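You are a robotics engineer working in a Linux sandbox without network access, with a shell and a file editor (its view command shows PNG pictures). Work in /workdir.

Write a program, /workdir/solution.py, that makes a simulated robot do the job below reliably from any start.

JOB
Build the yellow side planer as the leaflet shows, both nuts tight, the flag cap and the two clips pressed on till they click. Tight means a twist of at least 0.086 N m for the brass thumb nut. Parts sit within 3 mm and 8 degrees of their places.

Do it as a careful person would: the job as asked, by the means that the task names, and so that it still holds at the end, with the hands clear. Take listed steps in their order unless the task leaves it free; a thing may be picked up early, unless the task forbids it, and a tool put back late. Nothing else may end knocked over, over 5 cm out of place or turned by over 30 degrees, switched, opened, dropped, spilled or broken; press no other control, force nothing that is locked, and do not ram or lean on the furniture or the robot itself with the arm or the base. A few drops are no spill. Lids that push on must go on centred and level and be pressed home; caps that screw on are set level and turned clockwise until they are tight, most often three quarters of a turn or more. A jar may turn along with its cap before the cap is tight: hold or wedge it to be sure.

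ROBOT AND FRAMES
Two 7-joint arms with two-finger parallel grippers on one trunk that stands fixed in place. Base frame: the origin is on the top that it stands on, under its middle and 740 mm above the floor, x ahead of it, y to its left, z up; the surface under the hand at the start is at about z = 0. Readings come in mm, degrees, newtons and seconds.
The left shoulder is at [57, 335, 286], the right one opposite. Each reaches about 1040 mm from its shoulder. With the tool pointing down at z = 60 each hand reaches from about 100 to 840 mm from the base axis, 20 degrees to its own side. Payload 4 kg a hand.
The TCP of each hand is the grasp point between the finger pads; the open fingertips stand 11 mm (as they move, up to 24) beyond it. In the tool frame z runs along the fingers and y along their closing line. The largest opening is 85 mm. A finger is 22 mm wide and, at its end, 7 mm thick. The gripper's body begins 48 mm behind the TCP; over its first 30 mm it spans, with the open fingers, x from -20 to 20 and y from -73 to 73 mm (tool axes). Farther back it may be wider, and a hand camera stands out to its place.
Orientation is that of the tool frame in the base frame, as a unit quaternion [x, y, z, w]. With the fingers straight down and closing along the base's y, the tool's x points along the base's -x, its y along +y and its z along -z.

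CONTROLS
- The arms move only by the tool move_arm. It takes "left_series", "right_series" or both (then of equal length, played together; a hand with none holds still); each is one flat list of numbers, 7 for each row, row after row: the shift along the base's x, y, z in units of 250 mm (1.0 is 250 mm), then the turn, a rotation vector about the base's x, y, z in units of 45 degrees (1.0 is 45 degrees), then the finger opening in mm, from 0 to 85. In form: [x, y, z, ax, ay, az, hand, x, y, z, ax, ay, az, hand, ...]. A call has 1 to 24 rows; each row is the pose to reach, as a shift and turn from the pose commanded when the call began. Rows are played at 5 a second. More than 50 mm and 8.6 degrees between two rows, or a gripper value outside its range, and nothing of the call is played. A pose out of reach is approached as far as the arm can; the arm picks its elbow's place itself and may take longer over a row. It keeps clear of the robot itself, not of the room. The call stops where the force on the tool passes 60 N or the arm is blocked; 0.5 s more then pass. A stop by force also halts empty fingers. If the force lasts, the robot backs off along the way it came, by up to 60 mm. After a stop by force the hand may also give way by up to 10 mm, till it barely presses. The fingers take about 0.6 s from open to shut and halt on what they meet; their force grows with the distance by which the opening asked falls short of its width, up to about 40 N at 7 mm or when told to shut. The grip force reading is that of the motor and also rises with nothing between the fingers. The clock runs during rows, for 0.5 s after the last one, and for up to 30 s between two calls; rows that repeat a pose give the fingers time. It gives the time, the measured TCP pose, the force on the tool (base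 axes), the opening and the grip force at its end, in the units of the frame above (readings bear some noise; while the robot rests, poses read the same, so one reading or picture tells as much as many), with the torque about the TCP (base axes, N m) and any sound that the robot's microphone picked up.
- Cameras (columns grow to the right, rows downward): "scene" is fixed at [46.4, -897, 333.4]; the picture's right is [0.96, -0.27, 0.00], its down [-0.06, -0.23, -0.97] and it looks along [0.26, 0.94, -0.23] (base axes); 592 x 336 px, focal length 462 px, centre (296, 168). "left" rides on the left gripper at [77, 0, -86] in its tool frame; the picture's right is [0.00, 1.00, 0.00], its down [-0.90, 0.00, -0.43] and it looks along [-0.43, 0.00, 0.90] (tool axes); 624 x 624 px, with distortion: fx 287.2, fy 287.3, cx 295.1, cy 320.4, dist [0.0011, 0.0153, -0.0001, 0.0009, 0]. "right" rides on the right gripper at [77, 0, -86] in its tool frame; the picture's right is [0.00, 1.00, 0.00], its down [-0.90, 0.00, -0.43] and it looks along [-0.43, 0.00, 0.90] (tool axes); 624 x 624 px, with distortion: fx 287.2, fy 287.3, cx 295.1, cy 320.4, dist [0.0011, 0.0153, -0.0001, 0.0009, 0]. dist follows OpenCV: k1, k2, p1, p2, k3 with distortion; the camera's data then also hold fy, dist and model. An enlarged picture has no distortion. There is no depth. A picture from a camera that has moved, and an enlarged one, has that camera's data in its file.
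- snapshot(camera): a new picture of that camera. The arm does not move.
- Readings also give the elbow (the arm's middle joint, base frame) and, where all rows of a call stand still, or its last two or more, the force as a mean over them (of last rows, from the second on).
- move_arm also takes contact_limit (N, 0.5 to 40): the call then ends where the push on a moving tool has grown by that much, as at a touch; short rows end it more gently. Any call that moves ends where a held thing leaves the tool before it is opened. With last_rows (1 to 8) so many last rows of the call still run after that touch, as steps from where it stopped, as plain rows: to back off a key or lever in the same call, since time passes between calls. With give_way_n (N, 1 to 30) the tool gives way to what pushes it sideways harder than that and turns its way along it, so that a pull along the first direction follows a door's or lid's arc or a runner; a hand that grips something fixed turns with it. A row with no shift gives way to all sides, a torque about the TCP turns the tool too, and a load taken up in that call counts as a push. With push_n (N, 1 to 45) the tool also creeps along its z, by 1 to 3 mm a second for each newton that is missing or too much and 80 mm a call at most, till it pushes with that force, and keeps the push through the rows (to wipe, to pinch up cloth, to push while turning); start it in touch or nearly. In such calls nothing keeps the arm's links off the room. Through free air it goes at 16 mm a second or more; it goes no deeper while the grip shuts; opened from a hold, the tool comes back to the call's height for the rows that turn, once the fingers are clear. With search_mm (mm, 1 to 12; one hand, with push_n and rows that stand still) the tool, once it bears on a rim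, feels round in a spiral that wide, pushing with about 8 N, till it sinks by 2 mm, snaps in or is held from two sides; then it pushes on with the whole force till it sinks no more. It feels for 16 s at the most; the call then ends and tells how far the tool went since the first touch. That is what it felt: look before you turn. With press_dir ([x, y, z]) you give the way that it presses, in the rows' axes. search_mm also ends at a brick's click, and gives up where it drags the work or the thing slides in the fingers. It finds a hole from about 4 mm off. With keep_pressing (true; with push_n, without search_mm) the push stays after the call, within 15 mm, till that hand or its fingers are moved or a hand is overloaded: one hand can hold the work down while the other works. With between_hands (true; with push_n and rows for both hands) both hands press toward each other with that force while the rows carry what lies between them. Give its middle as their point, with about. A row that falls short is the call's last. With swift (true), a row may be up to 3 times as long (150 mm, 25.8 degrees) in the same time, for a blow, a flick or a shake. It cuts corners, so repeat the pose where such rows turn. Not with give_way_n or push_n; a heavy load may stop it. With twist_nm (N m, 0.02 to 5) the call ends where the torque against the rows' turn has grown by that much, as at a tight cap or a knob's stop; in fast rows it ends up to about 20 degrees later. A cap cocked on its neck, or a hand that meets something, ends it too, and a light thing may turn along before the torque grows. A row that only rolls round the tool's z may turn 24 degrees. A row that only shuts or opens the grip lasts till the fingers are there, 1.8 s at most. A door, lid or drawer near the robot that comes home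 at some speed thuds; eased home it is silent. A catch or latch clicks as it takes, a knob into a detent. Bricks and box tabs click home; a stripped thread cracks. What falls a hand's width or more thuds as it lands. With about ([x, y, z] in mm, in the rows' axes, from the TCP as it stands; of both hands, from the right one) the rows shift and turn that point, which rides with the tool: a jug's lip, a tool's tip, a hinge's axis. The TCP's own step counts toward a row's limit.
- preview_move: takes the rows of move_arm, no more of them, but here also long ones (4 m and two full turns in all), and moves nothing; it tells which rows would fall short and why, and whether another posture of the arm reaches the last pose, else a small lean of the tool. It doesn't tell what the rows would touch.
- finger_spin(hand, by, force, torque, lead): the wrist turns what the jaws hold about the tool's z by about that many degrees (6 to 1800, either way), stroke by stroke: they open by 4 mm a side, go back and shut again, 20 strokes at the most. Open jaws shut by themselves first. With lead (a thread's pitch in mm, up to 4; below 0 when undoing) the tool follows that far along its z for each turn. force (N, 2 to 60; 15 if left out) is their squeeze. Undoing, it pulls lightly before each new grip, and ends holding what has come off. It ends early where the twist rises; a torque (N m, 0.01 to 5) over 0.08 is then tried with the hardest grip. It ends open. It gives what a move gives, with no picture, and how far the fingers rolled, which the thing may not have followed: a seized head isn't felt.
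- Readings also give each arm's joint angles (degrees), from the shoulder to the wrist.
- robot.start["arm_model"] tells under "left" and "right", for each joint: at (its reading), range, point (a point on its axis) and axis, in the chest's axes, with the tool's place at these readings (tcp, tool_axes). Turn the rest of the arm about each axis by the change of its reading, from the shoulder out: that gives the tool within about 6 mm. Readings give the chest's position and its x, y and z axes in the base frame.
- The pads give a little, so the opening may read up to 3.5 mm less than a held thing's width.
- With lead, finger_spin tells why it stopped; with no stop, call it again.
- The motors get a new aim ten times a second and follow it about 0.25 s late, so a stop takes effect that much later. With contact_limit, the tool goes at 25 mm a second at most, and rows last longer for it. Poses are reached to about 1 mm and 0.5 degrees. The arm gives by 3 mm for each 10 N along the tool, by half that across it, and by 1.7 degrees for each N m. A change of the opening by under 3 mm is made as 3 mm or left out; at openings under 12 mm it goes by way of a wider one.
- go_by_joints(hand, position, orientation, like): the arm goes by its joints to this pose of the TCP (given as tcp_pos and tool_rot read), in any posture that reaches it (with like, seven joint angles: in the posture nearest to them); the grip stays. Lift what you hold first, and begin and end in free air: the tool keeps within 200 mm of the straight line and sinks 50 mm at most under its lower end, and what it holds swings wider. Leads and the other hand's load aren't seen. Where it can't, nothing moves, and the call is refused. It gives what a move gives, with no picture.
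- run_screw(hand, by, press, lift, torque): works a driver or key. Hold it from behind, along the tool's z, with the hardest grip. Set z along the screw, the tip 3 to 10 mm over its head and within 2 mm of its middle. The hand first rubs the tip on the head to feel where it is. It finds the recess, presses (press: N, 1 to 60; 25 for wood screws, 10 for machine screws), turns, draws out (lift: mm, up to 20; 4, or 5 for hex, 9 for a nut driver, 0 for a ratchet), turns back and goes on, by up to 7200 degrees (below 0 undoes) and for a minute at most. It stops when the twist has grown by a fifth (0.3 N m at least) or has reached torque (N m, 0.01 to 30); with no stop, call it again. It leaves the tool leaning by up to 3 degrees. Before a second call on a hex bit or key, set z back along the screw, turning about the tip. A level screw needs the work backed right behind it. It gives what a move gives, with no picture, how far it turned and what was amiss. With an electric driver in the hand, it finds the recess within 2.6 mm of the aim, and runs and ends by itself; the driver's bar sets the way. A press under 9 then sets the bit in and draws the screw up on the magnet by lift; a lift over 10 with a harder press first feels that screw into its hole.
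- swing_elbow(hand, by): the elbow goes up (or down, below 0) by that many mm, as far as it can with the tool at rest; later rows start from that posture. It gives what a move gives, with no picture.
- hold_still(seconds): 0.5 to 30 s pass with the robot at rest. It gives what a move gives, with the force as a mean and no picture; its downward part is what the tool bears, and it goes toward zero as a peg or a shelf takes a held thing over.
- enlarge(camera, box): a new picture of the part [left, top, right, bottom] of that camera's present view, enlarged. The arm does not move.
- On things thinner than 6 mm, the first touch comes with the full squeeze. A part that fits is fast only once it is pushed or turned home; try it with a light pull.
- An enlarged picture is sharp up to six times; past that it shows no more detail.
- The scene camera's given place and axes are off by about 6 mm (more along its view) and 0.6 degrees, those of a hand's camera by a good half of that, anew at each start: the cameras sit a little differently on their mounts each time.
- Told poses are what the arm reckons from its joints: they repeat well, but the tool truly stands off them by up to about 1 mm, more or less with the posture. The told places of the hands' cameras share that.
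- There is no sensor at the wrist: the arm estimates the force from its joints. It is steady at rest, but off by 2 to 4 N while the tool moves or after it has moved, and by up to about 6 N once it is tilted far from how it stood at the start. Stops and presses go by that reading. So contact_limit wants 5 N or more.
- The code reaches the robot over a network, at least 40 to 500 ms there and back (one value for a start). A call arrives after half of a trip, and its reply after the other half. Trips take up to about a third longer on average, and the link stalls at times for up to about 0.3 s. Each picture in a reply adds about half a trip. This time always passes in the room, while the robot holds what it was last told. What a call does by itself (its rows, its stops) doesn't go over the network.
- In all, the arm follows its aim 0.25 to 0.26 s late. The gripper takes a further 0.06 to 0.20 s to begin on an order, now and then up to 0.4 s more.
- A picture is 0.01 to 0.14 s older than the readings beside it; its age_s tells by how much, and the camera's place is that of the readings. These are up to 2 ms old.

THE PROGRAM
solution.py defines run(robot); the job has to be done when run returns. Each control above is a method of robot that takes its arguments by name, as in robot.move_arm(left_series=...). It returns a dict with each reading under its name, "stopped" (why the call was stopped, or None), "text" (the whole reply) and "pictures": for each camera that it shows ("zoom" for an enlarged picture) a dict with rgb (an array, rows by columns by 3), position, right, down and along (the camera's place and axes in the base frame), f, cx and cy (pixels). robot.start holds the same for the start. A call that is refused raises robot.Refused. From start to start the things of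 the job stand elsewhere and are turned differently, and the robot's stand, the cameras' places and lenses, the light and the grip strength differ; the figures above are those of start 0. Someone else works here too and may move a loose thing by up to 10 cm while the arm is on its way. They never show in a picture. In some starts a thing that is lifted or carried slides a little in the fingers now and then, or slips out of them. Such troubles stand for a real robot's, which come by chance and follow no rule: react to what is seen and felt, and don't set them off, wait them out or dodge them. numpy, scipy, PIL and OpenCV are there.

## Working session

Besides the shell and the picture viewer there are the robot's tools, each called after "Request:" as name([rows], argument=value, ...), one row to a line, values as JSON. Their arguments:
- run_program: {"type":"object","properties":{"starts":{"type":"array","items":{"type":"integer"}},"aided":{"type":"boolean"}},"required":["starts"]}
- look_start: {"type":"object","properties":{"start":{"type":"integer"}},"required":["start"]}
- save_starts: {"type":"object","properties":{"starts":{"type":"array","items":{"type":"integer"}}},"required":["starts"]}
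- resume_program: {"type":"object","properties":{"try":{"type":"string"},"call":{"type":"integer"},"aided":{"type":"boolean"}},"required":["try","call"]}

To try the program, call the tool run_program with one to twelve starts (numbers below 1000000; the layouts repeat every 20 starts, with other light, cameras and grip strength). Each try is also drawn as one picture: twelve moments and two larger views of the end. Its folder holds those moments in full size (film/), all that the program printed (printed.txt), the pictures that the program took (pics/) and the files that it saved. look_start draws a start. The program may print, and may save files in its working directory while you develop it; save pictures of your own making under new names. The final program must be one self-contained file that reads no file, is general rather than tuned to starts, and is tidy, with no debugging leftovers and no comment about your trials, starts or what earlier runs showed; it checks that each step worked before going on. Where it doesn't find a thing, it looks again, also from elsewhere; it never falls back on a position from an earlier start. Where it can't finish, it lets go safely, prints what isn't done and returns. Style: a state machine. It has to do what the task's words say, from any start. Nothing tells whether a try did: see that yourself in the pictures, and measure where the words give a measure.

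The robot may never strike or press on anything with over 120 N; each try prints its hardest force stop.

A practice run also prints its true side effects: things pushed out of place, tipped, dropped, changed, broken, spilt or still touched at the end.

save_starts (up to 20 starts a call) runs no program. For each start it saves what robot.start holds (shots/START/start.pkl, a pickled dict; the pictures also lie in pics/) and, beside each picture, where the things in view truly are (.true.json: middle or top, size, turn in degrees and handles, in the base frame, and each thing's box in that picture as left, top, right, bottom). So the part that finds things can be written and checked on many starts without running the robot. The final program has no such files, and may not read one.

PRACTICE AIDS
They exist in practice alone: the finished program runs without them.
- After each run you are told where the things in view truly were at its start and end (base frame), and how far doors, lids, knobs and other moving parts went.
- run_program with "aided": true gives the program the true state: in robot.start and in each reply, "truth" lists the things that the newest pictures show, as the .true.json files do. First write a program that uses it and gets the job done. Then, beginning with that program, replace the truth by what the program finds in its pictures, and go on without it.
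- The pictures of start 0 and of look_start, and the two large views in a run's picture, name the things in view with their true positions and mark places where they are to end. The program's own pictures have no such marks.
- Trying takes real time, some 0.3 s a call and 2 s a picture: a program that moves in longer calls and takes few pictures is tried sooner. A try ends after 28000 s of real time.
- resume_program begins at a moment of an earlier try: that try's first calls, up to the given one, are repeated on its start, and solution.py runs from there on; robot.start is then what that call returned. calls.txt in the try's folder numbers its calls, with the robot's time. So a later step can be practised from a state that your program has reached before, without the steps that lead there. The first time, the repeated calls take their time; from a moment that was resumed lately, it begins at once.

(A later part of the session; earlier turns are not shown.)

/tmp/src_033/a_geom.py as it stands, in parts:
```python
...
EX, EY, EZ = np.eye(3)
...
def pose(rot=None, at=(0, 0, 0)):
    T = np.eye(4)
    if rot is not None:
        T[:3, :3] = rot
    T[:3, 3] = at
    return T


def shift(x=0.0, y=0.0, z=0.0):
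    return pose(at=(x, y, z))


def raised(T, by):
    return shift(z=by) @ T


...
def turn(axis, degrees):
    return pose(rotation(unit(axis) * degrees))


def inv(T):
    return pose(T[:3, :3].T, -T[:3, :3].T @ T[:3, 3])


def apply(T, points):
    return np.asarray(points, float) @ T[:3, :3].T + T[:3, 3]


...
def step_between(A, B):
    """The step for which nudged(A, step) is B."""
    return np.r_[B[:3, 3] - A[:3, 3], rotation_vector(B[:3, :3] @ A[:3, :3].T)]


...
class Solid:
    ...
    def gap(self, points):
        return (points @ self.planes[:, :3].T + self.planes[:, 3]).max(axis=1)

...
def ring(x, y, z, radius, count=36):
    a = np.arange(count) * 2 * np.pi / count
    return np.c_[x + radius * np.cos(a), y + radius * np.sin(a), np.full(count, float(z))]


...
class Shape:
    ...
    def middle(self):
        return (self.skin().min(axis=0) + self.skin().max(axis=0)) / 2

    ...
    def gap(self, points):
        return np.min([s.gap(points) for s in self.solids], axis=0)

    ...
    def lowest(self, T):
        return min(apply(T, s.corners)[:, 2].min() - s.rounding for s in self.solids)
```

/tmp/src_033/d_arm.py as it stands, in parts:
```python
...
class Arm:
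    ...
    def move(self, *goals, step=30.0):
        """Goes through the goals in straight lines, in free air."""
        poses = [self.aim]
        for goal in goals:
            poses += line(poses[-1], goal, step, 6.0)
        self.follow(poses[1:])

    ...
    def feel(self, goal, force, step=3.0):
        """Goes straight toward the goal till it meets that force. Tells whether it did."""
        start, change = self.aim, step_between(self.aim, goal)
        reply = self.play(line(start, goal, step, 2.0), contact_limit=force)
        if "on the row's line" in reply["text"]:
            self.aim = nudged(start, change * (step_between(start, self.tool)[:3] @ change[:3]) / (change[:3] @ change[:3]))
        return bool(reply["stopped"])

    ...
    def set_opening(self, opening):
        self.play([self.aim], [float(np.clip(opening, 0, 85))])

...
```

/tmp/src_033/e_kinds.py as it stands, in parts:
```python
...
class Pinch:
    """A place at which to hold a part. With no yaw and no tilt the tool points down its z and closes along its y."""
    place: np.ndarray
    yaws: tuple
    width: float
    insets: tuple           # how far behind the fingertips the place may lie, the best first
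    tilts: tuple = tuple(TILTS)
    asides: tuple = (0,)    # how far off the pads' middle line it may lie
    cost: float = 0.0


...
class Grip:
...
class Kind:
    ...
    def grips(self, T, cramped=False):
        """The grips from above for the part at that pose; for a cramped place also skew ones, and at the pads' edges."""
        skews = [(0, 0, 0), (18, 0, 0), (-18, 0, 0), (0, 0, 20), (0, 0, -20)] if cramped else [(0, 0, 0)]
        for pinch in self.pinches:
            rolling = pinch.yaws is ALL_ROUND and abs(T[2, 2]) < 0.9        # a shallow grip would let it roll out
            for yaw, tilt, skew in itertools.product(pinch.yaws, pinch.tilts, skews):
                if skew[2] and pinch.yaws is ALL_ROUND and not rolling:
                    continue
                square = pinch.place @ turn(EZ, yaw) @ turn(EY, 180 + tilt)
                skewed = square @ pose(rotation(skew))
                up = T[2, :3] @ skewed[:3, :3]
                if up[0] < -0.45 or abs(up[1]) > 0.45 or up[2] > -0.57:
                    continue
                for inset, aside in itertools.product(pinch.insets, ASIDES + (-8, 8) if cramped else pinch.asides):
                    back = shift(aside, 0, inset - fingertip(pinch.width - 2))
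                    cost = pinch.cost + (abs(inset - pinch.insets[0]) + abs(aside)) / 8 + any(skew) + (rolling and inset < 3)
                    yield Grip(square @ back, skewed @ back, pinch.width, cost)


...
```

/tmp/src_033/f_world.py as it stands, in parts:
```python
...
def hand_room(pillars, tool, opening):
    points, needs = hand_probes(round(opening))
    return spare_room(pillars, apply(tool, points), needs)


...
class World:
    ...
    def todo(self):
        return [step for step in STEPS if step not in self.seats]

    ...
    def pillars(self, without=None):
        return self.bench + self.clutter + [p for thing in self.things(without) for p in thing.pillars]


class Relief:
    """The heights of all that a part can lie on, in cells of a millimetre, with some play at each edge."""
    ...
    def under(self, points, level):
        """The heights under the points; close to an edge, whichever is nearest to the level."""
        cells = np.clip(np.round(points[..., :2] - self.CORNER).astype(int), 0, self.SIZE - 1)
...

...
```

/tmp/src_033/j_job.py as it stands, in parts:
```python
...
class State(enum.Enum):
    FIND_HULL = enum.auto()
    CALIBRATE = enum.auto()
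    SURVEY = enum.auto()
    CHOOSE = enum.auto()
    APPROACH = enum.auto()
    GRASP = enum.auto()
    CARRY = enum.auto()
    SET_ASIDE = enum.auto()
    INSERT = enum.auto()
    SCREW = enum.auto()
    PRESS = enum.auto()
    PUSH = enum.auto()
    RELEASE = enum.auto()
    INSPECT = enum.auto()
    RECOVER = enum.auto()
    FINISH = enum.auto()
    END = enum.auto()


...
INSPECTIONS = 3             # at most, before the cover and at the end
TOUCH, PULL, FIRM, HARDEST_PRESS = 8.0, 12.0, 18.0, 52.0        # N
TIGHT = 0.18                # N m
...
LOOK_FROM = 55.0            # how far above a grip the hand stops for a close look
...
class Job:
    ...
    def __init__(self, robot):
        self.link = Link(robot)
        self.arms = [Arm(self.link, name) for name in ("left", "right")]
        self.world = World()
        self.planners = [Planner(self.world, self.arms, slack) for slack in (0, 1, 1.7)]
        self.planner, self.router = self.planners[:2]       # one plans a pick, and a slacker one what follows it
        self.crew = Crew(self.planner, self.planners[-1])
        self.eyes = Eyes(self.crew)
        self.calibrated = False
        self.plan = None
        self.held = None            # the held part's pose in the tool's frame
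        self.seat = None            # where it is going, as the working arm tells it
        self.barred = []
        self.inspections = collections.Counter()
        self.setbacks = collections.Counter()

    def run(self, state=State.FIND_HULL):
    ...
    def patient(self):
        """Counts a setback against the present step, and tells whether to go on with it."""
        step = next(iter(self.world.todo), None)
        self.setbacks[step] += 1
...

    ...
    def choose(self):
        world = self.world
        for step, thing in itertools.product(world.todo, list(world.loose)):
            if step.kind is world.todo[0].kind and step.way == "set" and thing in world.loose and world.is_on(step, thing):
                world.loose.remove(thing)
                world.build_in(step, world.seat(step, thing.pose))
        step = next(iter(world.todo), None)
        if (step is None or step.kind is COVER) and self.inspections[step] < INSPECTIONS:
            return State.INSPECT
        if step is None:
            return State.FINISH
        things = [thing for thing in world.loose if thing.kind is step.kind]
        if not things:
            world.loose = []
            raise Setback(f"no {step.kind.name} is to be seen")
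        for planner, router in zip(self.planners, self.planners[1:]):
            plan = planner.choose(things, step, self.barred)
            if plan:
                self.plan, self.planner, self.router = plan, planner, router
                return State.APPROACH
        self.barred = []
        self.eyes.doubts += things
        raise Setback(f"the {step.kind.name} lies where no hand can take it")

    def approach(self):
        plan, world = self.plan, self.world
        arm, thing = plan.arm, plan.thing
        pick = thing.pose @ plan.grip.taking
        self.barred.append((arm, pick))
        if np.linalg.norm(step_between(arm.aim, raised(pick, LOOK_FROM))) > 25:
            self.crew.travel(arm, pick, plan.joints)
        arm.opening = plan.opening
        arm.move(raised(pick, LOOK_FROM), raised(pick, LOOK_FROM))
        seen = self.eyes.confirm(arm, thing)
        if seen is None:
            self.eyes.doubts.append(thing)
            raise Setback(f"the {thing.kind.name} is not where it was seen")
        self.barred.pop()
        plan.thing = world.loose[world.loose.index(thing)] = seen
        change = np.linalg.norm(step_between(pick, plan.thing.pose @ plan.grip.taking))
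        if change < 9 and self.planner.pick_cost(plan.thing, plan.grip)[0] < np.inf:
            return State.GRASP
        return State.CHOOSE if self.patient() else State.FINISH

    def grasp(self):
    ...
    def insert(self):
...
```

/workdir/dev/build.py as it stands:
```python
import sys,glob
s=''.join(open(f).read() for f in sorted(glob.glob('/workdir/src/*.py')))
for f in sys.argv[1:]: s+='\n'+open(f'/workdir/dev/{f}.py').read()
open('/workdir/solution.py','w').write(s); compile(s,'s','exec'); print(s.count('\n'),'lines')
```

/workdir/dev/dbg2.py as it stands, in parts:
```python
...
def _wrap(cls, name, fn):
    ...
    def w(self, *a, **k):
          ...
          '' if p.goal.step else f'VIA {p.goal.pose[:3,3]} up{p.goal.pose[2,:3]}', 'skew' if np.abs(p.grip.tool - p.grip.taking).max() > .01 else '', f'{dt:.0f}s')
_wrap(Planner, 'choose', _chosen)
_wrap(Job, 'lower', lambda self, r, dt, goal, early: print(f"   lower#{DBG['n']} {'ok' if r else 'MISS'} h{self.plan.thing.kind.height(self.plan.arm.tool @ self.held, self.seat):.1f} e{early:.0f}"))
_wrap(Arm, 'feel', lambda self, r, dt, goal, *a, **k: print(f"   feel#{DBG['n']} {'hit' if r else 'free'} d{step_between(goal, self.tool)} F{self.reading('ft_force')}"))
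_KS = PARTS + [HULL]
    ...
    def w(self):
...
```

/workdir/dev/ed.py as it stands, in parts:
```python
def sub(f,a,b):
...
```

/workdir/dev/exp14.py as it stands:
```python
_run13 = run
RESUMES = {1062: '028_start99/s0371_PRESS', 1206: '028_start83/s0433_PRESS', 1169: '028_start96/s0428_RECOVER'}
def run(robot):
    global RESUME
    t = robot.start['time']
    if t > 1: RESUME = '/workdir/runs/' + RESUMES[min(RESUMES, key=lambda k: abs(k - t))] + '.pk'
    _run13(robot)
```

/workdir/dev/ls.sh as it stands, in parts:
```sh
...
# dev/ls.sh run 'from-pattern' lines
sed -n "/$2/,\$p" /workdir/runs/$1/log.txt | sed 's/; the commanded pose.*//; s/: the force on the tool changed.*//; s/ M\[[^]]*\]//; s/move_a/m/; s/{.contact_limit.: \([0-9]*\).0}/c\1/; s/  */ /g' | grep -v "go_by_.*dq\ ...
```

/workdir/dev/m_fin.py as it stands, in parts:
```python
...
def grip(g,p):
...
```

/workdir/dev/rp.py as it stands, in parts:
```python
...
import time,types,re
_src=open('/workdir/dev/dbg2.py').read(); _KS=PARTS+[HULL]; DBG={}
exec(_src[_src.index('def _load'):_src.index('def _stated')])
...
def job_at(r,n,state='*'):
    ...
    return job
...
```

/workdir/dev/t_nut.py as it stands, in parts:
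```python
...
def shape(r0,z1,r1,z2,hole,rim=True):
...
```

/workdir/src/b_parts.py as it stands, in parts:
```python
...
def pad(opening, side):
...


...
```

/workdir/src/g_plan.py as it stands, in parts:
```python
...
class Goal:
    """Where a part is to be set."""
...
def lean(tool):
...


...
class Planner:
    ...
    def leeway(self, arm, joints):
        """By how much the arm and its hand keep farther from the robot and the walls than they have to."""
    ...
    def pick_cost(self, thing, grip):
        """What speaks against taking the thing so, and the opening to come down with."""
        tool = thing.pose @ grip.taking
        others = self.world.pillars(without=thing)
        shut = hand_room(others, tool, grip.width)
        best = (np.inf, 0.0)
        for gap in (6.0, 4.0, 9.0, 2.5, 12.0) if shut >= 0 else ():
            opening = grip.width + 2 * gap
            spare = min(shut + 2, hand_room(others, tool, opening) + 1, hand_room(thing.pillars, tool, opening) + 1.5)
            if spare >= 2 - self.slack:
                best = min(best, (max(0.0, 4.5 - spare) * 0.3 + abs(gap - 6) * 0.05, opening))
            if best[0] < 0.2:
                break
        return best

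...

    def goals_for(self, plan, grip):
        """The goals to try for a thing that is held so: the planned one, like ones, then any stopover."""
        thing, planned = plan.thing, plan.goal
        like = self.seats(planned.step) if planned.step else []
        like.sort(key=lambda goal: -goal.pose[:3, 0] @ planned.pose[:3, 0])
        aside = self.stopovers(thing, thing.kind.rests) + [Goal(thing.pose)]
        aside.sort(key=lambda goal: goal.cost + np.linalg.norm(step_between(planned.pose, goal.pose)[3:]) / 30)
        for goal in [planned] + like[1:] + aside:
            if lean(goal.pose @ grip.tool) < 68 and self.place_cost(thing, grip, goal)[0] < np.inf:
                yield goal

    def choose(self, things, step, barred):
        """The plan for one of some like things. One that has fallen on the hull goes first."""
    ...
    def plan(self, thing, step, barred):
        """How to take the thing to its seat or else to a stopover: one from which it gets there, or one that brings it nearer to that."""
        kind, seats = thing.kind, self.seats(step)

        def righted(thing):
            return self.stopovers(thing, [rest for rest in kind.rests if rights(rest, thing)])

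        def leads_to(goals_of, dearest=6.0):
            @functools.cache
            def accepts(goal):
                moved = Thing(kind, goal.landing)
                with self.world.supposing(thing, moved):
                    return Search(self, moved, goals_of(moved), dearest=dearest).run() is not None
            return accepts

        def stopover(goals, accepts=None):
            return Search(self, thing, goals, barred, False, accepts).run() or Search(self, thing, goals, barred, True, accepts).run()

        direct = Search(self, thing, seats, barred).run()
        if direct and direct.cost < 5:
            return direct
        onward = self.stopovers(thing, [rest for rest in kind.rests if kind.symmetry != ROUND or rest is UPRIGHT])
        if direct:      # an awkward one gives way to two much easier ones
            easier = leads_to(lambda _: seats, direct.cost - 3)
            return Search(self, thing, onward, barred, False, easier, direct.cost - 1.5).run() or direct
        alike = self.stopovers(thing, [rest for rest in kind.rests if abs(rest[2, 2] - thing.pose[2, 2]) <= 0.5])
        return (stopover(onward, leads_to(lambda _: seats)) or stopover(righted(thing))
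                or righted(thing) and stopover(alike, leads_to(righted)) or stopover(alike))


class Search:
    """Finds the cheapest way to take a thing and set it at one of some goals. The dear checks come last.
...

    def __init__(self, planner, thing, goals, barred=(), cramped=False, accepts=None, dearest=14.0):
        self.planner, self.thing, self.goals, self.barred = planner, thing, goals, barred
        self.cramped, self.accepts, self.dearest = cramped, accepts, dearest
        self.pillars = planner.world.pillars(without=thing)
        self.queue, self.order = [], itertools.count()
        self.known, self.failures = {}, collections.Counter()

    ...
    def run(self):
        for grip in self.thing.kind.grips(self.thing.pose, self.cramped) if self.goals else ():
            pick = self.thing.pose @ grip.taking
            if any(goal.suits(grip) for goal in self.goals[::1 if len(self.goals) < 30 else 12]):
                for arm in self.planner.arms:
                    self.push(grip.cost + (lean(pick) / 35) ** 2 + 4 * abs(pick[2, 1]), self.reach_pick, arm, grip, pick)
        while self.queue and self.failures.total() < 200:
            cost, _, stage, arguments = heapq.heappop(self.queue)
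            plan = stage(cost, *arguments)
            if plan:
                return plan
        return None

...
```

```bash
cd /workdir && cat > /tmp/e.py <<'E'
import sys; sys.path.insert(0,'/workdir/dev')
from ed import *
sub('src/e_kinds.py','''    width: float
    cost: float = 0.0


@dataclass(eq=False)
class Kind:''','''    width: float            # nothing, where the shut fingers only bear on the part
    cost: float = 0.0
    sound: bool = True


@dataclass(eq=False)
class Kind:''')
sub('src/e_kinds.py','''                    yield Grip(square @ back, skewed @ back, pinch.width, cost)
''','''                    yield Grip(square @ back, skewed @ back, pinch.width, cost, not cramped)

    def touches(self, T):
        """The ways in which the shut fingers can bear on the part at that pose, right over its centre of weight."""
        skin, centre = apply(T, self.shape.skin()), apply(T, self.balance)
        top = skin[np.linalg.norm((skin - centre)[:, :2], axis=1) < 5, 2].max(initial=centre[2])
        outline = pad(0, 1).corners * (1, 0, 1)
        for yaw, tilt in itertools.product(range(0, 360, 15), (-20, -10, 0, 15, 30, 40, 50)):
            tool = shift(*centre[:2], top) @ turn(EZ, yaw) @ turn(EY, 180 + tilt)
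            tool = inv(T) @ tool @ shift(*-outline[np.argmin(outline @ tool[2, :3])])
            yield Grip(tool, tool, 0.0)
''')
sub('src/g_plan.py','''        shut = hand_room(others, tool, grip.width)
        best = (np.inf, 0.0)
''','''        shut = hand_room(others, tool, grip.width)
        if not grip.width:
            return (0.0 if min(shut, hand_room(thing.pillars, raised(tool, 3), 0)) >= 0 else np.inf), 0.0
        best = (np.inf, 0.0)
''')
sub('src/g_plan.py','''    def goals_for(self, plan, grip):''','''    def slides(self, thing):
        """Goals to which the thing can slide over level ground, and at which it has more room."""
        relief, level = Relief(self.world, without=thing), thing.kind.shape.lowest(thing.pose)
        higher = [p for p in self.world.pillars(without=thing) if p.high[2] > level + 2]
        columns = [(0, 0, 0)] + [arm.chain.shoulder * (1, 1, 0) for arm in self.arms]

        def tightness(by):
            at = thing.middle[None] * (1, 1, 0) + by
            return np.linalg.norm(np.minimum(np.r_[[p.gap(at)[0] - 45 for p in higher], cdist(at, columns)[0] - 170], 0))

        def snags(by):
            return np.sum(np.abs(relief.under(thing.skin + by, level) - level) > 2)

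        return [Goal(shift(*by) @ thing.pose, cost=tightness(by) / 15)
                for by in np.vstack([ring(0, 0, 0, far, 16) for far in (40, 80)])
                if tightness(by) < tightness(0) - 10 and not snags(by) and all(snags(by * k / 10) <= snags(0) for k in range(1, 10))]

    def dragging(self, things, barred):
        """The plan to drag one of the things to where it has more room, or None."""
        plans = (Search(self, thing, self.slides(thing), barred, thing.kind.touches(thing.pose)).run() for thing in things)
        return next(filter(None, plans), None)

    def goals_for(self, plan, grip):''')
sub('src/g_plan.py','''            return Search(self, thing, goals, barred, False, accepts).run() or Search(self, thing, goals, barred, True, accepts).run()
''','''            plans = (Search(self, thing, goals, barred, kind.grips(thing.pose, cramped), accepts).run() for cramped in (False, True))
            return next(filter(None, plans), None)
''')
sub('src/g_plan.py','''Search(self, thing, onward, barred, False, easier, direct.cost - 1.5)''','''Search(self, thing, onward, barred, None, easier, direct.cost - 1.5)''')
sub('src/g_plan.py','''barred=(), cramped=False, accepts=None, dearest=14.0):
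        self.planner, self.thing, self.goals, self.barred = planner, thing, goals, barred
        self.cramped, self.accepts, self.dearest = cramped, accepts, dearest
''','''barred=(), grips=None, accepts=None, dearest=14.0):
        self.planner, self.thing, self.goals, self.barred = planner, thing, goals, barred
        self.grips, self.accepts, self.dearest = grips or thing.kind.grips(thing.pose), accepts, dearest
''')
sub('src/g_plan.py','''self.thing.kind.grips(self.thing.pose, self.cramped) if self.goals else ():''','''self.grips if self.goals else ():''')
sub('src/j_job.py','''    APPROACH = enum.auto()
''','''    APPROACH = enum.auto()
    DRAG = enum.auto()
''')
sub('src/j_job.py','''TOUCH, PULL, FIRM''','''DRAGS = 3                   # at most, in one step
TOUCH, PULL, FIRM''')
sub('src/j_job.py','''        self.setbacks = collections.Counter()
''','''        self.drags = collections.Counter()
        self.setbacks = collections.Counter()
''')
sub('src/j_job.py','''            plan = planner.choose(things, step, self.barred)
''','''            plan = planner.choose(things, step, self.barred)
            if not (plan and plan.grip.sound) and self.drags[step] < DRAGS:
                plan = planner.dragging(things, self.barred) or plan
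''')
sub('src/j_job.py','''        if np.linalg.norm(step_between(arm.aim, raised(pick, LOOK_FROM))) > 25:
''','''        if arm.opening > max(60, plan.opening):
            arm.set_opening(plan.opening)
        if np.linalg.norm(step_between(arm.aim, raised(pick, LOOK_FROM))) > 25:
''')
sub('src/j_job.py','''            return State.GRASP
        return State.CHOOSE if self.patient() else State.FINISH
''','''            return State.GRASP if plan.grip.width else State.DRAG
        return State.CHOOSE if self.patient() else State.FINISH

    def drag(self):
        """Draws a part that lies too cramped for a sound grip along, under the shut fingers."""
        plan = self.plan
        arm, touch = plan.arm, plan.thing.pose @ plan.grip.tool
        self.barred.append((arm, touch))
        self.drags[self.world.todo[0]] += 1
        arm.move(raised(touch, 10), step=15)
        if arm.feel(raised(touch, -4), TOUCH - 2) and arm.tool[2, 3] < touch[2, 3] + 2:
            arm.feel(shift(*plan.goal.pose[:2, 3] - plan.thing.pose[:2, 3]) @ arm.aim, FIRM, step=5)
        arm.move(raised(arm.aim, LOOK_FROM), step=15)
        return State.SURVEY
''')
sub('dev/dbg2.py','''_wrap(Planner, 'choose', _chosen)
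''','''_wrap(Planner, 'choose', _chosen)
_wrap(Planner, 'dragging', lambda self, p, dt, things, barred: print('== DRAG', p and f"{p.arm.name} c{p.cost:.1f} lean {lean(p.thing.pose @ p.grip.tool):.0f} by {p.goal.pose[:2,3]-p.thing.pose[:2,3]}", f'{dt:.0f}s'))
''')
sub('dev/dbg2.py',"The planer|\\w*Error|== NO'","The planer|\\w*Error|== NO|== DRAG'")
E
python3 /tmp/e.py; cat > dev/t_drag.py <<'E'
from rp import *
for r,n in [a.split(':') for a in sys.argv[1:]]:
    job=job_at(r,int(n),'CHOOSE'); w=job.world; st=w.todo[0]; ts=[t for t in w.loose if t.kind is st.kind]
    for P in job.planners[:2]:
        t0=time.time(); print(ts[0].middle,[ (g.pose[:2,3]-ts[0].pose[:2,3]).round().tolist()+[round(g.cost,1)] for g in P.slides(ts[0])])
        p=P.dragging(ts,[]); 
        if p: T=p.thing.pose@p.grip.tool; print('  drag',p.arm.name,f'c{p.cost:.1f} lean {lean(T):.0f} z{T[:3,2]} x{T[:3,0]} by',p.goal.pose[:2,3]-p.thing.pose[:2,3],'leeway',P.leeway(p.arm,p.joints),p.joints,f'{time.time()-t0:.0f}s'); 
        else: print('  none',f'{time.time()-t0:.0f}s')
    t0=time.time(); p=job.planner.choose(ts,st,[]); print('  choose',p and (p.cost,p.grip.sound,p.grip.width),f'{time.time()-t0:.0f}s')
E
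python3 dev/t_drag.py 033_start132:587 033_start132:608
```

```text
[ 142.46 -377.95    7.77] [[-15.0, -37.0, np.float64(4.2)], [0.0, -40.0, np.float64(3.8)], [-57.0, -57.0, np.float64(4.2)], [-31.0, -74.0, np.float64(2.5)], [-0.0, -80.0, np.float64(1.3)]]
  drag right c5.7 lean 50 z[-0.38  0.66 -0.64] x[-0.32  0.56  0.77] by [ -0. -80.] leeway 10.657201263149517 [-77.26  58.73 -34.45 126.6   20.37  54.5  143.63] 3s
[ 142.46 -377.95    7.77] [[-15.0, -37.0, np.float64(4.2)], [0.0, -40.0, np.float64(3.8)], [-57.0, -57.0, np.float64(4.2)], [-31.0, -74.0, np.float64(2.5)], [-0.0, -80.0, np.float64(1.3)]]
  drag right c4.7 lean 50 z[-0.54  0.54 -0.64] x[-0.45  0.45  0.77] by [ -0. -80.] leeway 18.28853370624762 [-66.24  58.74 -34.47 125.4   23.06  57.39 145.02] 2s
  choose (np.float64(10.10449596597033), False, 42) 9s
[ 124.97 -364.37    7.48] [[-15.0, -37.0, np.float64(5.6)], [-0.0, -40.0, np.float64(4.8)], [15.0, -37.0, np.float64(4.5)], [-57.0, -57.0, np.float64(5.3)], [-31.0, -74.0, np.float64(3.8)], [-0.0, -80.0, np.float64(2.7)]]
  drag right c9.1 lean 50 z[-0.66  0.38 -0.64] x[-0.56  0.32  0.77] by [-30.61 -73.91] leeway 2.839122548405072 [-55.15  58.74 -34.43 129.2   27.06  55.67 144.02] 2s
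[ 124.97 -364.37    7.48] [[-15.0, -37.0, np.float64(5.6)], [-0.0, -40.0, np.float64(4.8)], [15.0, -37.0, np.float64(4.5)], [-57.0, -57.0, np.float64(5.3)], [-31.0, -74.0, np.float64(3.8)], [-0.0, -80.0, np.float64(2.7)]]
  drag right c8.0 lean 50 z[-0.66  0.38 -0.64] x[-0.56  0.32  0.77] by [ -0. -80.] leeway 2.839122548405072 [-55.15  58.74 -34.43 129.2   27.06  55.67 144.02] 2s
  choose None 42s
```

```bash
cd /workdir && sed -n '586,589p;607,610p' runs/033_start132/calls.txt | cut -c1-150; sed -i "s#^RESUMES = .*#RESUMES = {1544: '033_start132/s0587_CHOOSE', 1613: '033_start132/s0608_CHOOSE'}#" dev/exp14.py && python3 dev/build.py debug dbg2 exp14
```

```text
586 1544.2 s enlarge
587 1544.4 s enlarge
588 1552.4 s move_arm
589 1557.0 s go_by_joints
607 1612.8 s enlarge
608 1613.1 s enlarge
609 1650.2 s go_by_joints
610 1652.0 s move_arm
2696 lines
```

Request:
resume_program(try="033_start132", call=587)

```text
start 132: the program ran to its end; ended at 3393 s after 453 calls; force stops 0; side effects: none; picture: runs/034_start132/film.png
truly, at the start (base frame, mm): ballast slug middle [331.0, 290.0, 27.0], turned 162.0 degrees; ballast slug middle [166.0, 219.0, 27.0], turned -123.0 degrees; ballast slug middle [144.0, 291.0, 9.0], turned 24.0 degrees; ballast slug middle [165.0, 184.0, 27.0], turned 173.0 degrees; short foam float middle [104.0, 212.0, 9.0], turned -16.0 degrees; long foam float middle [285.0, 180.0, 27.0], turned -90.0 degrees; planer cover middle [405.0, 205.0, 33.0], turned -90.0 degrees; tow arm middle [407.0, -175.0, 48.0], turned 43.0 degrees; tail bracket middle [486.0, -406.0, 25.0], turned 1.0 degrees; strike flag middle [327.0, -294.0, 31.0], turned -180.0 degrees; red release clip middle [216.0, -253.0, 25.0],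 turned -10.0 degrees; blue release clip middle [142.0, -378.0, 7.0], turned 150.0 degrees; brass thumb nut middle [351.0, 51.0, 25.0], turned -148.0 degrees; brass thumb nut middle [104.0, -171.0, 7.0], turned -139.0 degrees; flag cap middle [138.0, -215.0, 6.0], turned 50.0 degrees; planer hull middle [280.0, -40.0, 39.0], turned -90.0 degrees
truly, at the end (base frame, mm): ballast slug middle [248.0, -128.0, 31.0], turned 161.0 degrees; ballast slug middle [249.0, -27.0, 31.0], turned -123.0 degrees; ballast slug middle [250.0, 23.0, 31.0], turned 31.0 degrees; ballast slug middle [249.0, -78.0, 31.0], turned 167.0 degrees; short foam float middle [294.0, 26.0, 31.0], turned 89.0 degrees; long foam float middle [293.0, -76.0, 31.0], turned -91.0 degrees; planer cover middle [281.0, -38.0, 47.0], turned -91.0 degrees; tow arm middle [295.0, 10.0, 74.0], turned -92.0 degrees; tail bracket middle [292.0, -129.0, 60.0], turned -92.0 degrees; strike flag middle [341.0, -78.0, 48.0], turned -92.0 degrees; red release clip middle [295.0, 30.0, 116.0], turned -92.0 degrees; blue release clip middle [293.0, -110.0, 88.0], turned 89.0 degrees; brass thumb nut middle [294.0, -9.0, 57.0], turned 122.0 degrees; brass thumb nut middle [291.0, -147.0, 57.0], turned -160.0 degrees; flag cap middle [288.0, -58.0, 60.0], turned 54.0 degrees
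== DRAG right c5.7 lean 50 by [ -0. -80.] 2s
APPROACH: the blue clip is not where it was seen
== NO PLAN blue clip 18s
== DRAG right c5.3 lean 40 by [ -0. -80.] 2s
== DRAG right c4.1 lean 50 by [ -0. -80.] 2s
APPROACH: the blue clip is not where it was seen
== DRAG right c5.3 lean 50 by [-30.6 -73.9] 1s
APPROACH: the blue clip is not where it was seen
== DRAG right c5.7 lean 50 by [ -0. -80.] 2s
APPROACH: the blue clip is not where it was seen
== DRAG right c5.7 lean 50 by [ -0. -80.] 2s
APPROACH: the blue clip is not where it was seen
== DRAG right c6.0 lean 50 by [-30.6 -73.9] 1s
APPROACH: the blue clip is not where it was seen
== DRAG right c6.5 lean 50 by [ -0. -80.] 1s
APPROACH: the blue clip is not where it was seen
== DRAG None 1s
CARRY: the right arm was stopped: stopped in row 1 (right hand): the held thing left the tool; the commanded pose is now the measured one
== NO PLAN blue clip 18s
== DRAG right c4.9 lean 40 by [ -0. -80.] 1s
== DRAG right c2.1 lean 40 by [ -0. -80.] 1s
The planer is built.
calls 1040 pics 162 real 2375s cpu 220s
```

Request:
resume_program(try="033_start132", call=608)

```text
start 132: the program ran to its end; ended at 3732 s after 436 calls; force stops 0; side effects: none; picture: runs/035_start132/film.png
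truly, at the start (base frame, mm): ballast slug middle [331.0, 290.0, 27.0], turned 162.0 degrees; ballast slug middle [166.0, 219.0, 27.0], turned -123.0 degrees; ballast slug middle [144.0, 291.0, 9.0], turned 24.0 degrees; ballast slug middle [165.0, 184.0, 27.0], turned 173.0 degrees; short foam float middle [104.0, 212.0, 9.0], turned -16.0 degrees; long foam float middle [285.0, 180.0, 27.0], turned -90.0 degrees; planer cover middle [405.0, 205.0, 33.0], turned -90.0 degrees; tow arm middle [407.0, -175.0, 48.0], turned 43.0 degrees; tail bracket middle [486.0, -406.0, 25.0], turned 1.0 degrees; strike flag middle [327.0, -294.0, 31.0], turned -180.0 degrees; red release clip middle [216.0, -253.0, 25.0], turned -10.0 degrees; blue release clip middle [142.0, -378.0, 7.0], turned 150.0 degrees; brass thumb nut middle [351.0, 51.0, 25.0], turned -148.0 degrees; brass thumb nut middle [104.0, -171.0, 7.0], turned -139.0 degrees; flag cap middle [138.0, -215.0, 6.0], turned 50.0 degrees; planer hull middle [280.0, -40.0, 39.0], turned -90.0 degrees
truly, at the end (base frame, mm): planer cover middle [280.0, -38.0, 47.0], turned -91.0 degrees; tow arm middle [295.0, 10.0, 74.0], turned -92.0 degrees; tail bracket middle [292.0, -129.0, 60.0], turned -92.0 degrees; strike flag middle [341.0, -78.0, 48.0], turned -92.0 degrees; red release clip middle [295.0, 30.0, 116.0], turned -92.0 degrees; brass thumb nut middle [294.0, -9.0, 57.0], turned 122.0 degrees; brass thumb nut middle [291.0, -147.0, 57.0], turned -160.0 degrees; flag cap middle [288.0, -58.0, 60.0], turned 54.0 degrees
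== NO PLAN blue clip 36s
== DRAG right c9.1 lean 50 by [-30.6 -73.9] 2s
APPROACH: the right arm fell short
== NO PLAN blue clip 24s
== DRAG right c4.2 lean 50 by [ -0. -80.] 2s
APPROACH: the blue clip is not where it was seen
== NO PLAN blue clip 25s
== DRAG right c4.6 lean 40 by [ -0. -80.] 2s
APPROACH: the blue clip is not where it was seen
== NO PLAN blue clip 25s
== DRAG right c4.8 lean 40 by [ -0. -80.] 1s
APPROACH: the blue clip is not where it was seen
== NO PLAN blue clip 24s
== DRAG right c4.8 lean 50 by [ -0. -80.] 1s
APPROACH: the blue clip is not where it was seen
== DRAG right c5.1 lean 40 by [ -0. -80.] 2s
== NO PLAN blue clip 25s
== DRAG right c4.9 lean 50 by [ -0. -80.] 1s
APPROACH: the blue clip is not where it was seen
== NO PLAN blue clip 15s
== DRAG right c5.0 lean 40 by [ -0. -80.] 1s
APPROACH: the blue clip is not where it was seen
== DRAG right c4.9 lean 40 by [ -0. -80.] 1s
APPROACH: the blue clip is not where it was seen
== NO PLAN blue clip 25s
== DRAG right c5.1 lean 50 by [-30.6 -73.9] 1s
APPROACH: the blue clip is not where it was seen
== NO PLAN blue clip 25s
== DRAG right c6.3 lean 50 by [ -0. -80.] 1s
APPROACH: the blue clip is not where it was seen
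== DRAG right c6.2 lean 50 by [ -0. -80.] 1s
APPROACH: the blue clip is not where it was seen
Not done: blue clip
calls 1044 pics 166 real 2604s cpu 368s
```

```bash
cd /workdir && for r in 034 035; do echo "--- $r"; grep -E "^==|^[A-Z_]+: |confirm#|single|^\[DRAG|feel#|out of reach|stopped" runs/${r}_start132/log.txt | grep -v "NO PLAN" | sed 's/; the commanded pose.*//; s/: the force on the tool changed.*//; s/ M\[[^]]*\]//; s/  */ /g' | cut -c1-200 | head -48; done; cat src/h_see.py
```

```text
--- 034
== blue clip[ 142.5 -378. 7.8] up[-1. 0. -0.] r c10.1 lean 37/37 w42/54 g4.2 VIA [390.1 106.5 25.9] up[-1. 0. 0.] skew 7s
== DRAG right c5.7 lean 50 by [ -0. -80.] 2s
 confirm#592 blue clip[ 142.5 -378. 7.8] up[-1. 0. -0.] s0.00 f0.25 v0.00 w0.06 UNSURE d[0. 0. 0. 0. 0. 0.]
APPROACH: the blue clip is not where it was seen
== DRAG right c5.3 lean 40 by [ -0. -80.] 2s
 single blue clip[ 148.9 -380.4 7.5] up[-1. -0. -0.] s1.00 f0.80 v0.02 w1.40 UNSURE -> pair 1.9s
 confirm#637 blue clip[ 142.4 -378.4 7.9] up[-1. -0. -0.] s0.90 f0.87 v1.00 w1.77 d[-1. 0. -0. -0. -0.1 -0. ]
[DRAG #637 t1775]
 #639 t1780 move_a5 r {'contact_limit': 6.0} p[ 146.8 -383.6 38.4] F[-0.6 -0.2 0. ] w0.0 g31.6 stopped in row 5 (right hand)
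 feel#639 hit d[-0.5 0.6 2.4 0. -0.1 0. ] F[-0.6 -0.2 0. ]
 feel#640 free d[ 0.3 -0. 0.1 0.1 -0.1 -0. ] F[-1.2 0.4 -0.7]
== blue clip[ 138. -387. 7.9] up[-1. 0. -0.] r c9.3 lean 38/37 w42/54 g4.2 VIA [390.1 106.5 25.9] up[-1. 0. 0.] skew 10s
== DRAG right c4.1 lean 50 by [ -0. -80.] 2s
 confirm#655 blue clip[ 138. -387. 7.9] up[-1. 0. -0.] s0.00 f0.25 v0.00 w0.06 UNSURE d[0. 0. 0. 0. 0. 0.]
APPROACH: the blue clip is not where it was seen
== blue clip[ 137.4 -386.9 7.9] up[-1. 0. -0.] r c9.4 lean 37/37 w42/60 g4.2 VIA [390.1 106.5 25.9] up[-1. 0. 0.] skew 9s
== DRAG right c5.3 lean 50 by [-30.6 -73.9] 1s
 confirm#696 blue clip[ 137.4 -386.9 7.9] up[-1. 0. -0.] s0.00 f0.25 v0.00 w0.06 UNSURE d[0. 0. 0. 0. 0. 0.]
APPROACH: the blue clip is not where it was seen
== blue clip[ 137.3 -386.7 7.7] up[-1. 0. -0.] r c9.5 lean 37/37 w42/60 g4.2 VIA [390.1 106.5 25.9] up[-1. 0. 0.] skew 11s
== DRAG right c5.7 lean 50 by [ -0. -80.] 2s
 confirm#737 blue clip[ 137.3 -386.7 7.7] up[-1. 0. -0.] s0.00 f0.25 v0.00 w0.06 UNSURE d[0. 0. 0. 0. 0. 0.]
APPROACH: the blue clip is not where it was seen
== blue clip[ 137.4 -387. 7.9] up[-1. 0. -0.] r c9.4 lean 37/37 w42/60 g4.2 VIA [390.1 106.5 25.9] up[-1. 0. 0.] skew 11s
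== DRAG right c5.7 lean 50 by [ -0. -80.] 2s
 confirm#778 blue clip[ 137.4 -387. 7.9] up[-1. 0. -0.] s0.00 f0.25 v0.00 w0.06 UNSURE d[0. 0. 0. 0. 0. 0.]
APPROACH: the blue clip is not where it was seen
== blue clip[ 137.1 -386.9 7.9] up[-1. 0. -0.] r c9.4 lean 37/37 w42/60 g4.2 VIA [390.1 106.5 25.9] up[-1. 0. 0.] skew 11s
== DRAG right c6.0 lean 50 by [-30.6 -73.9] 1s
 confirm#819 blue clip[ 137.1 -386.9 7.9] up[-1. 0. -0.] s0.00 f0.25 v0.00 w0.06 UNSURE d[0. 0. 0. 0. 0. 0.]
APPROACH: the blue clip is not where it was seen
== blue clip[ 137.4 -386.9 7.9] up[-1. 0. -0.] r c9.4 lean 37/37 w42/60 g4.2 VIA [390.1 106.5 25.9] up[-1. 0. 0.] skew 11s
== DRAG right c6.5 lean 50 by [ -0. -80.] 1s
 confirm#860 blue clip[ 137.4 -386.9 7.9] up[-1. 0. -0.] s0.00 f0.25 v0.00 w0.06 UNSURE d[0. 0. 0. 0. 0. 0.]
APPROACH: the blue clip is not where it was seen
== blue clip[ 137.3 -386.9 7.8] up[-1. 0. -0.] r c9.4 lean 37/37 w42/60 g4.2 VIA [390.1 106.5 25.9] up[-1. 0. 0.] skew 12s
== DRAG None 1s
 single blue clip[ 137.7 -387.6 7.9] up[-1. 0. -0.] s0.90 f0.91 v1.00 w2.23 -> pair 2.0s
 confirm#904 blue clip[ 137.8 -387.4 7.8] up[-1. -0. -0.] s0.89 f0.91 v1.00 w2.24 d[ 0.5 -0.5 -0.1 -0.2 -0.2 0. ]
 feel#906 free d[-0.4 -0.2 -0.4 0.2 0.3 -0.1] F[ 0. -1.3 -0.8]
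 #910 t2988 move_a24 r p[ 142. -392. 61.4] F[ 0.2 -0.9 -1. ] w24.1 g0.0 stopped in row 1 (right hand): the held thing left the tool
CARRY: the right arm was stopped: stopped in row 1 (right hand): the held thing left the tool
== DRAG right c4.9 lean 40 by [ -0. -80.] 1s
 single blue clip[ 138.9 -380.1 7.5] up[-1. 0. -0.] s0.00 f0.42 v0.00 w0.17 UNSURE -> pair 1.7s
 confirm#955 blue clip[ 143.2 -383.7 7.6] up[-1. -0. -0.] s0.94 f0.91 v1.00 w1.64 d[-0.9 -1. -0. -0.1 -0.1 -0.1]
[DRAG #955 t3181]
 #957 t3185 move_a5 r {'contact_limit': 6.0} p[ 147.3 -390.8 39.5] F[ 0.1 -1.1 -0.1] w0.0 g30.7 stopped in row 5 (right hand)
 feel#957 hit d[-0.1 0.4 3.8 -0. 0.2 0.1] F[ 0.1 -1.1 -0.1]
--- 035
== DRAG right c9.1 lean 50 by [-30.6 -73.9] 2s
 #611 t1651 move_a6 r p[ 132.6 -371.3 210.8] F[-1. 0.6 -0.7] w0.0 g27.7 right hand out of reach, approached as far as the arm can: row 1 (row 1: the arm would meet the robot's body; short by 19.0 mm a
APPROACH: the right arm fell short
== DRAG right c4.2 lean 50 by [ -0. -80.] 2s
 confirm#625 blue clip[ 140.7 -386.6 7.5] up[-0. 1. -0.] s0.00 f0.25 v0.00 w0.06 UNSURE d[0. 0. 0. 0. 0. 0.]
APPROACH: the blue clip is not where it was seen
== DRAG right c4.6 lean 40 by [ -0. -80.] 2s
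 confirm#666 blue clip[ 140.9 -385.1 7.5] up[-0. 1. -0.] s0.00 f0.01 v0.00 w0.07 UNSURE d[ 0.2 -0.2 -0. -0. -0. 0. ]
APPROACH: the blue clip is not where it was seen
== DRAG right c4.8 lean 40 by [ -0. -80.] 1s
 confirm#707 blue clip[ 141.1 -385.2 7.5] up[-0. 1. -0.] s0.00 f0.00 v0.00 w0.06 UNSURE d[ 0.2 -0.3 -0. -0. -0. -0.1]
APPROACH: the blue clip is not where it was seen
== DRAG right c4.8 lean 50 by [ -0. -80.] 1s
 confirm#748 blue clip[ 141.3 -386.8 7.5] up[-0. 1. -0.] s0.00 f0.25 v0.00 w0.06 UNSURE d[0. 0. 0. 0. 0. 0.]
APPROACH: the blue clip is not where it was seen
== blue clip[ 141.2 -384.7 7.9] up[ 0. 1. -0.] r c9.1 lean 52/53 w14/22 g3.0 VIA [400.5 103.8 25.9] up[0. 1. 0.] skew 19s
== DRAG right c5.1 lean 40 by [ -0. -80.] 2s
 single blue clip[ 137.8 -388.8 7.5] up[-1. 0. -0.] s0.00 f0.41 v0.00 w0.16 UNSURE -> pair 2.1s
 confirm#792 blue clip[ 140.6 -387.8 7.8] up[ 0. 1. -0.] s0.90 f0.92 v1.00 w1.67 d[-0.3 -2.9 -0.1 -0.3 0.2 0.9]
[DRAG #792 t2538]
 #794 t2543 move_a5 r {'contact_limit': 6.0} p[ 149. -391.3 40.7] F[ 0.8 -0.9 1.6] w0.0 g31.5 stopped in row 5 (right hand)
 feel#794 hit d[-0.1 0.2 4.4 0.1 0.1 -0.2] F[ 0.8 -0.9 1.6]
 feel#795 free d[-0.1 -0.7 -0.1 0.2 0.1 -0.2] F[-0.4 0.6 -1. ]
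== DRAG right c4.9 lean 50 by [ -0. -80.] 1s
 confirm#837 blue clip[ 141.7 -387.7 7.5] up[-0. 1. -0.] s0.00 f0.25 v0.00 w0.06 UNSURE d[0. 0. 0. 0. 0. 0.]
APPROACH: the blue clip is not where it was seen
== DRAG right c5.0 lean 40 by [ -0. -80.] 1s
 confirm#878 blue clip[ 142.2 -388.5 7.5] up[-0. 1. -0.] s0.00 f0.01 v0.00 w0.07 UNSURE d[ 0.3 -0.6 -0. -0. -0. -0. ]
APPROACH: the blue clip is not where it was seen
== blue clip[ 141. -389.6 8.1] up[-0. 1. -0.] r c8.9 lean 44/45 w14/26 g3.0 VIA [410.9 106.5 25.9] up[0. 1. 0.] skew 18s
== DRAG right c4.9 lean 40 by [ -0. -80.] 1s
 confirm#919 blue clip[ 141. -389.6 8.1] up[-0. 1. -0.] s0.00 f0.25 v0.00 w0.06 UNSURE d[0. 0. 0. 0. 0. 0.]
APPROACH: the blue clip is not where it was seen
== DRAG right c5.1 lean 50 by [-30.6 -73.9] 1s
 confirm#960 blue clip[ 141.4 -389.4 7.5] up[-0. 1. -0.] s0.00 f0.25 v0.00 w0.06 UNSURE d[0. 0. 0. 0. 0. 0.]
APPROACH: the blue clip is not where it was seen
== DRAG right c6.3 lean 50 by [ -0. -80.] 1s
 confirm#1001 blue clip[ 141.9 -387.5 7.5] up[-0. 1. -0.] s0.00 f0.25 v0.00 w0.06 UNSURE d[0. 0. 0. 0. 0. 0.]
APPROACH: the blue clip is not where it was seen
== blue clip[ 141. -389.3 8. ] up[-0. 1. -0.] r c8.9 lean 44/45 w14/26 g3.0 VIA [410.9 106.5 25.9] up[0. 1. 0.] skew 18s
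== DRAG right c6.2 lean 50 by [ -0. -80.] 1s
 confirm#1042 blue clip[ 141. -389.3 8. ] up[-0. 1. -0.] s0.00 f0.25 v0.00 w0.06 UNSURE d[0. 0. 0. 0. 0. 0.]
APPROACH: the blue clip is not where it was seen


# ---------------------------------------------------------------- recognising parts

def covered(view, screens, grown):
    image = np.zeros(view.size[::-1], bool)
    for shape, T in screens:
        image |= view.mask(shape, T, grown)
    return image


def blanks(view, colour):
    """The view's screens, less those on which a part of that colour would show as it lies on them."""
    grounds = [BOARD] + [kind.shape for kind in (HULL, COVER, TOW_ARM, TAIL_BRACKET) if HUES[kind.colour] != HUES[colour]]
    grounds += [FLAG.shape] if colour == CAP.colour else []
    return [(shape, T) for shape, T in view.screens if shape not in grounds]


def look_alikes(kind):
    return [other for other in PARTS if HUES[other.colour] == HUES[kind.colour]]


@dataclass(eq=False)
class Sighting:
    thing: Thing
    support: float      # by the edges
    fill: float         # the share of its silhouette that has its hue
    seen: float         # the share of its upper half that nothing hides
    worth: float        # against rivals for the same patch

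    @property
    def likely(self):
        return self.support > 0.5 and self.seen > 0.4 and self.worth > 1.0

    @property
    def sure(self):
        return self.likely and self.fill > 0.3 and self.seen > 0.6 and self.worth > 1.25

    @property
    def firm(self):
        return self.sure and self.support > 0.6 and self.worth > 1.65


class Patch:
    """What a view shows in one hue, within reach (mm) of a point."""

    SPILL = 0.25        # what a silhouette loses for a pixel of another hue

    def __init__(self, view, kinds, near, reach):
        self.view, self.kinds, self.near, self.reach = view, kinds, near, reach
        self.size = max(kind.painted.size for kind in kinds)
        self.coarse = view.shrunk(view.pixel_size(near) / min(self.size / 45, min(k.painted.size for k in kinds) / 18))
        self.gain = self.coarse.likeness(kinds[0].colour) - self.SPILL
        self.gain[covered(self.coarse, blanks(view, kinds[0].colour), 0.5)] = 0.0

    def laid(self, kind, T, level):
        """The pose with that turn in which the part lies on the level and shows at the patch's point."""
        T = raised(T, level - kind.shape.lowest(T))
        middle = apply(T, kind.painted.middle)
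        return shift(*self.view.at_height(self.view.project(self.near)[0], middle[2]) - middle) @ T

    def align(self, kind, T):
        """How much of the hue the part's silhouette takes in at best, and its pose, shifted level to there."""
        view, middle = self.coarse, apply(T, kind.painted.middle)
        mask = view.mask(kind.painted, T).astype(np.uint8)
        left, top, width, height = cv2.boundingRect(mask)
        if not width:
            return -np.inf, T
        gains = cv2.matchTemplate(self.gain, np.float32(mask[top:top + height, left:left + width]), cv2.TM_CCORR)
        pixels = np.indices(gains.shape)[::-1].transpose(1, 2, 0) - (left, top) + view.project(middle)[0]
        gains[np.linalg.norm(pixels - view.project(self.near)[0], axis=2) * view.pixel_size(self.near) > self.reach] = -np.inf
        best = np.unravel_index(gains.argmax(), gains.shape)
        return float(gains[best]), shift(*view.at_height(pixels[best], middle[2]) - middle) @ T

    def ways_to_lie(self, kind, rest, relief):
        """The few poses, with their gains, in which the part in that rest fits the patch best."""
        levels = relief.levels(self.near, self.reach + self.size / 2)
        step = min(15, 750 / kind.shape.size)
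        yaws = np.arange(0, 360 / kind.symmetry if abs(rest[2, 2]) > 0.5 else 360, step)
        found = []
        for _, T in unlike([self.align(kind, self.laid(kind, turn(EZ, yaw) @ rest, levels[0])) for yaw in yaws]):
            for level in levels:
                way = self.align(kind, self.laid(kind, T, level))
                for by in np.array([1.0, 0.6, 0.3]) * step:
                    rested = relief.settle(kind, way[1], level)
                    way = max((self.align(kind, nudged(rested, np.r_[0, 0, 0, EZ * by * k])) for k in (0, -1, 1)), key=lambda way: way[0])
                found.append(way)
        return unlike(found)

    def judge(self, kind, T, scale, oddness=0.0):
        """The sighting of a part that is fitted to the view's edges from that pose."""
        play = 1 + kind.shape.size / 25
        sigma = (2 * play, 2 * play) + ((1.5, 4, 4) if kind.askew(T) else (0.4, 0.5, 0.5)) + (8,)
        return self.rate(kind, fit_shape(kind.shape, T, [self.view], sigma, play, kind.plain), scale, oddness)

    def rate(self, kind, fit, scale, oddness):
        mask = self.coarse.mask(kind.painted, fit.pose) & (self.gain != 0)
        gain, area = self.gain[mask].sum(), max(1, mask.sum())
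        shade = self.coarse.colours[kind.colour][mask].sum() / max(1.0, gain + self.SPILL * area)
        worth = fit.support + gain / scale + 0.4 * shade - oddness - 0.25 * self.wrong_end(kind, fit.pose)
        paint = apply(fit.pose, kind.painted.skin())
        seen = self.view.sees(paint[paint[:, 2] >= paint[:, 2].mean()]).mean()
        return Sighting(Thing(kind, kind.usual(fit.pose)), fit.support, gain / area + self.SPILL, seen, worth)

    def wrong_end(self, kind, T):
        """From 0 to 1: how clearly the picture shows a bore in the closed end, or none in the open one."""
        facing = unit(self.view.eye - T[:3, 3]) @ T[:3, 2]
        if not kind.bored or abs(facing) < 0.4:
            return 0.0
        rings = [apply(T, ring(0, 0, kind.shape.top if facing > 0 else 0, radius)) for radius in (1.2, 4.7)]
        middle, around = sample(self.view.tones, self.view.project(rings)[0])[..., 0].mean(axis=1)
        dark = float(np.clip((around - middle - 0.25) / 0.35, 0, 1))
        return dark if facing > 0 else 1 - dark

    def scale(self, kind, T):
        """The gain of a silhouette that is full of the hue."""
        return (1 - self.SPILL) * max(1, self.coarse.mask(kind.painted, T).sum())

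    def recognise(self, relief, guesses=()):
        """The best sighting of a part that lies on the relief, or hangs at the pose of one of the guesses."""
        ways = [(gain, kind, T, 0.03 * rank) for kind in self.kinds for rank, rest in enumerate(kind.rests)
                for gain, T in self.ways_to_lie(kind, rest, relief)]
        most, kind, T, _ = max(ways, key=lambda way: way[0])
        scale = self.scale(kind, T)
        sightings = [self.judge(guess.kind, guess.pose, scale, -0.06) for guess in guesses]
        for gain, kind, T, oddness in ways:
            if gain >= most - 0.3 * scale:
                sighting = self.judge(kind, T, scale, oddness)
                rested = Thing(kind, relief.settle(kind, sighting.thing.pose, kind.shape.lowest(sighting.thing.pose)))
                sighting.worth -= 0.015 * min(20.0, np.linalg.norm(rested.skin - sighting.thing.skin, axis=1).mean())
                sightings.append(sighting)
        return max(sightings, key=lambda sighting: sighting.worth)


class Pair:
    """Patches of one part in views from two places. They tell its depth, so it is found however it leans."""

    def __init__(self, patches, thing):
        self.patches, self.kind, self.near = patches, thing.kind, apply(thing.pose, thing.kind.painted.middle)
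        self.scales = [patch.scale(thing.kind, thing.pose) for patch in patches]

    def align(self, T):
        """The gain of the part in that turn, and its pose, shifted to where its best places in both views meet."""
        total, across, pulls = 0.0, np.zeros((3, 3)), np.zeros(3)
        for patch, scale in zip(self.patches, self.scales):
            gain, aligned = patch.align(self.kind, T)
            point = apply(aligned, self.kind.painted.middle)
            ray = unit(point - patch.view.eye)
            flat = np.eye(3) - 0.999 * np.outer(ray, ray)
            total, across, pulls = total + gain / scale, across + flat, pulls + flat @ point
        return total, shift(*np.linalg.solve(across, pulls) - apply(T, self.kind.painted.middle)) @ T

    def climb(self, T):
        """The pose, near that one, in which the part's silhouettes fit best."""
        for by in np.array([12, 12, 6, 3]) * min(1.0, 70 / self.kind.shape.size):
            middle = shift(*apply(T, self.kind.painted.middle))
            tries = [nudged(middle, np.r_[0, 0, 0, axis]) @ inv(middle) @ T for axis in by * np.r_[np.zeros((1, 3)), np.eye(3), -np.eye(3)]]
            T = max(map(self.align, tries), key=lambda way: way[0])[1]
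        return T

    def judge(self, T, sigma, oddness):
        kind = self.kind
        fit = fit_shape(kind.shape, T, [patch.view for patch in self.patches], sigma, 1 + kind.shape.size / 25, kind.plain)
        sightings = [patch.rate(kind, fit, scale, oddness) for patch, scale in zip(self.patches, self.scales)]
        best = max(sightings, key=lambda sighting: sighting.seen)
        best.worth = np.mean([sighting.worth for sighting in sightings])
        return best

    def recognise(self, guesses):
        """The best sighting, from the guessed poses or, of a small part, from any turn."""
        kind, free = self.kind, (3, 3, 4, 8, 8, 8)
        ups = [point for z in np.linspace(-1, 1, 9) for point in ring(0, 0, np.sin(z * np.pi / 2), np.cos(z * np.pi / 2), int(16.5 - 15 * z * z))]
        turns = [pose(swing(EZ, up)) @ turn(EZ, spin) for up in ups for spin in range(0, 360 // kind.symmetry, 30)]
        ways = [self.align(shift(*self.near) @ T @ shift(*-kind.painted.middle)) for T in turns if kind.shape.size < 90]
        sightings = [self.judge(T, (2, 2, 0.4, 0.5, 0.5, 6), -0.08) for T in guesses if not kind.askew(T)]
        sightings += [self.judge(start, free, -0.04) for T in guesses for start in (T, self.climb(T))]
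        sightings += [self.judge(self.climb(T), free, 0.0) for _, T in unlike([(gain, kind.usual(T)) for gain, T in ways], 6)]
        if kind.symmetry == ROUND:      # its silhouette tells little of how it is turned
            middle = shift(*max(sightings, key=lambda sighting: sighting.worth).thing.middle)
            sightings += [self.judge(middle @ T @ shift(*-kind.shape.middle), free, 0.0) for T in turns]
        return max(sightings, key=lambda sighting: sighting.worth)


def unlike(ways, count=4):
    """The best of some (gain, pose) pairs, leaving out those that are much like a better one."""
    kept = []
    for gain, T in sorted(ways, key=lambda way: -way[0]):
        steps = [step_between(T, other) for _, other in kept]
        if len(kept) < count and all(abs(step[2]) > 4 or np.linalg.norm(step[3:]) > 35 for step in steps):
            kept.append((gain, T))
    return kept
```

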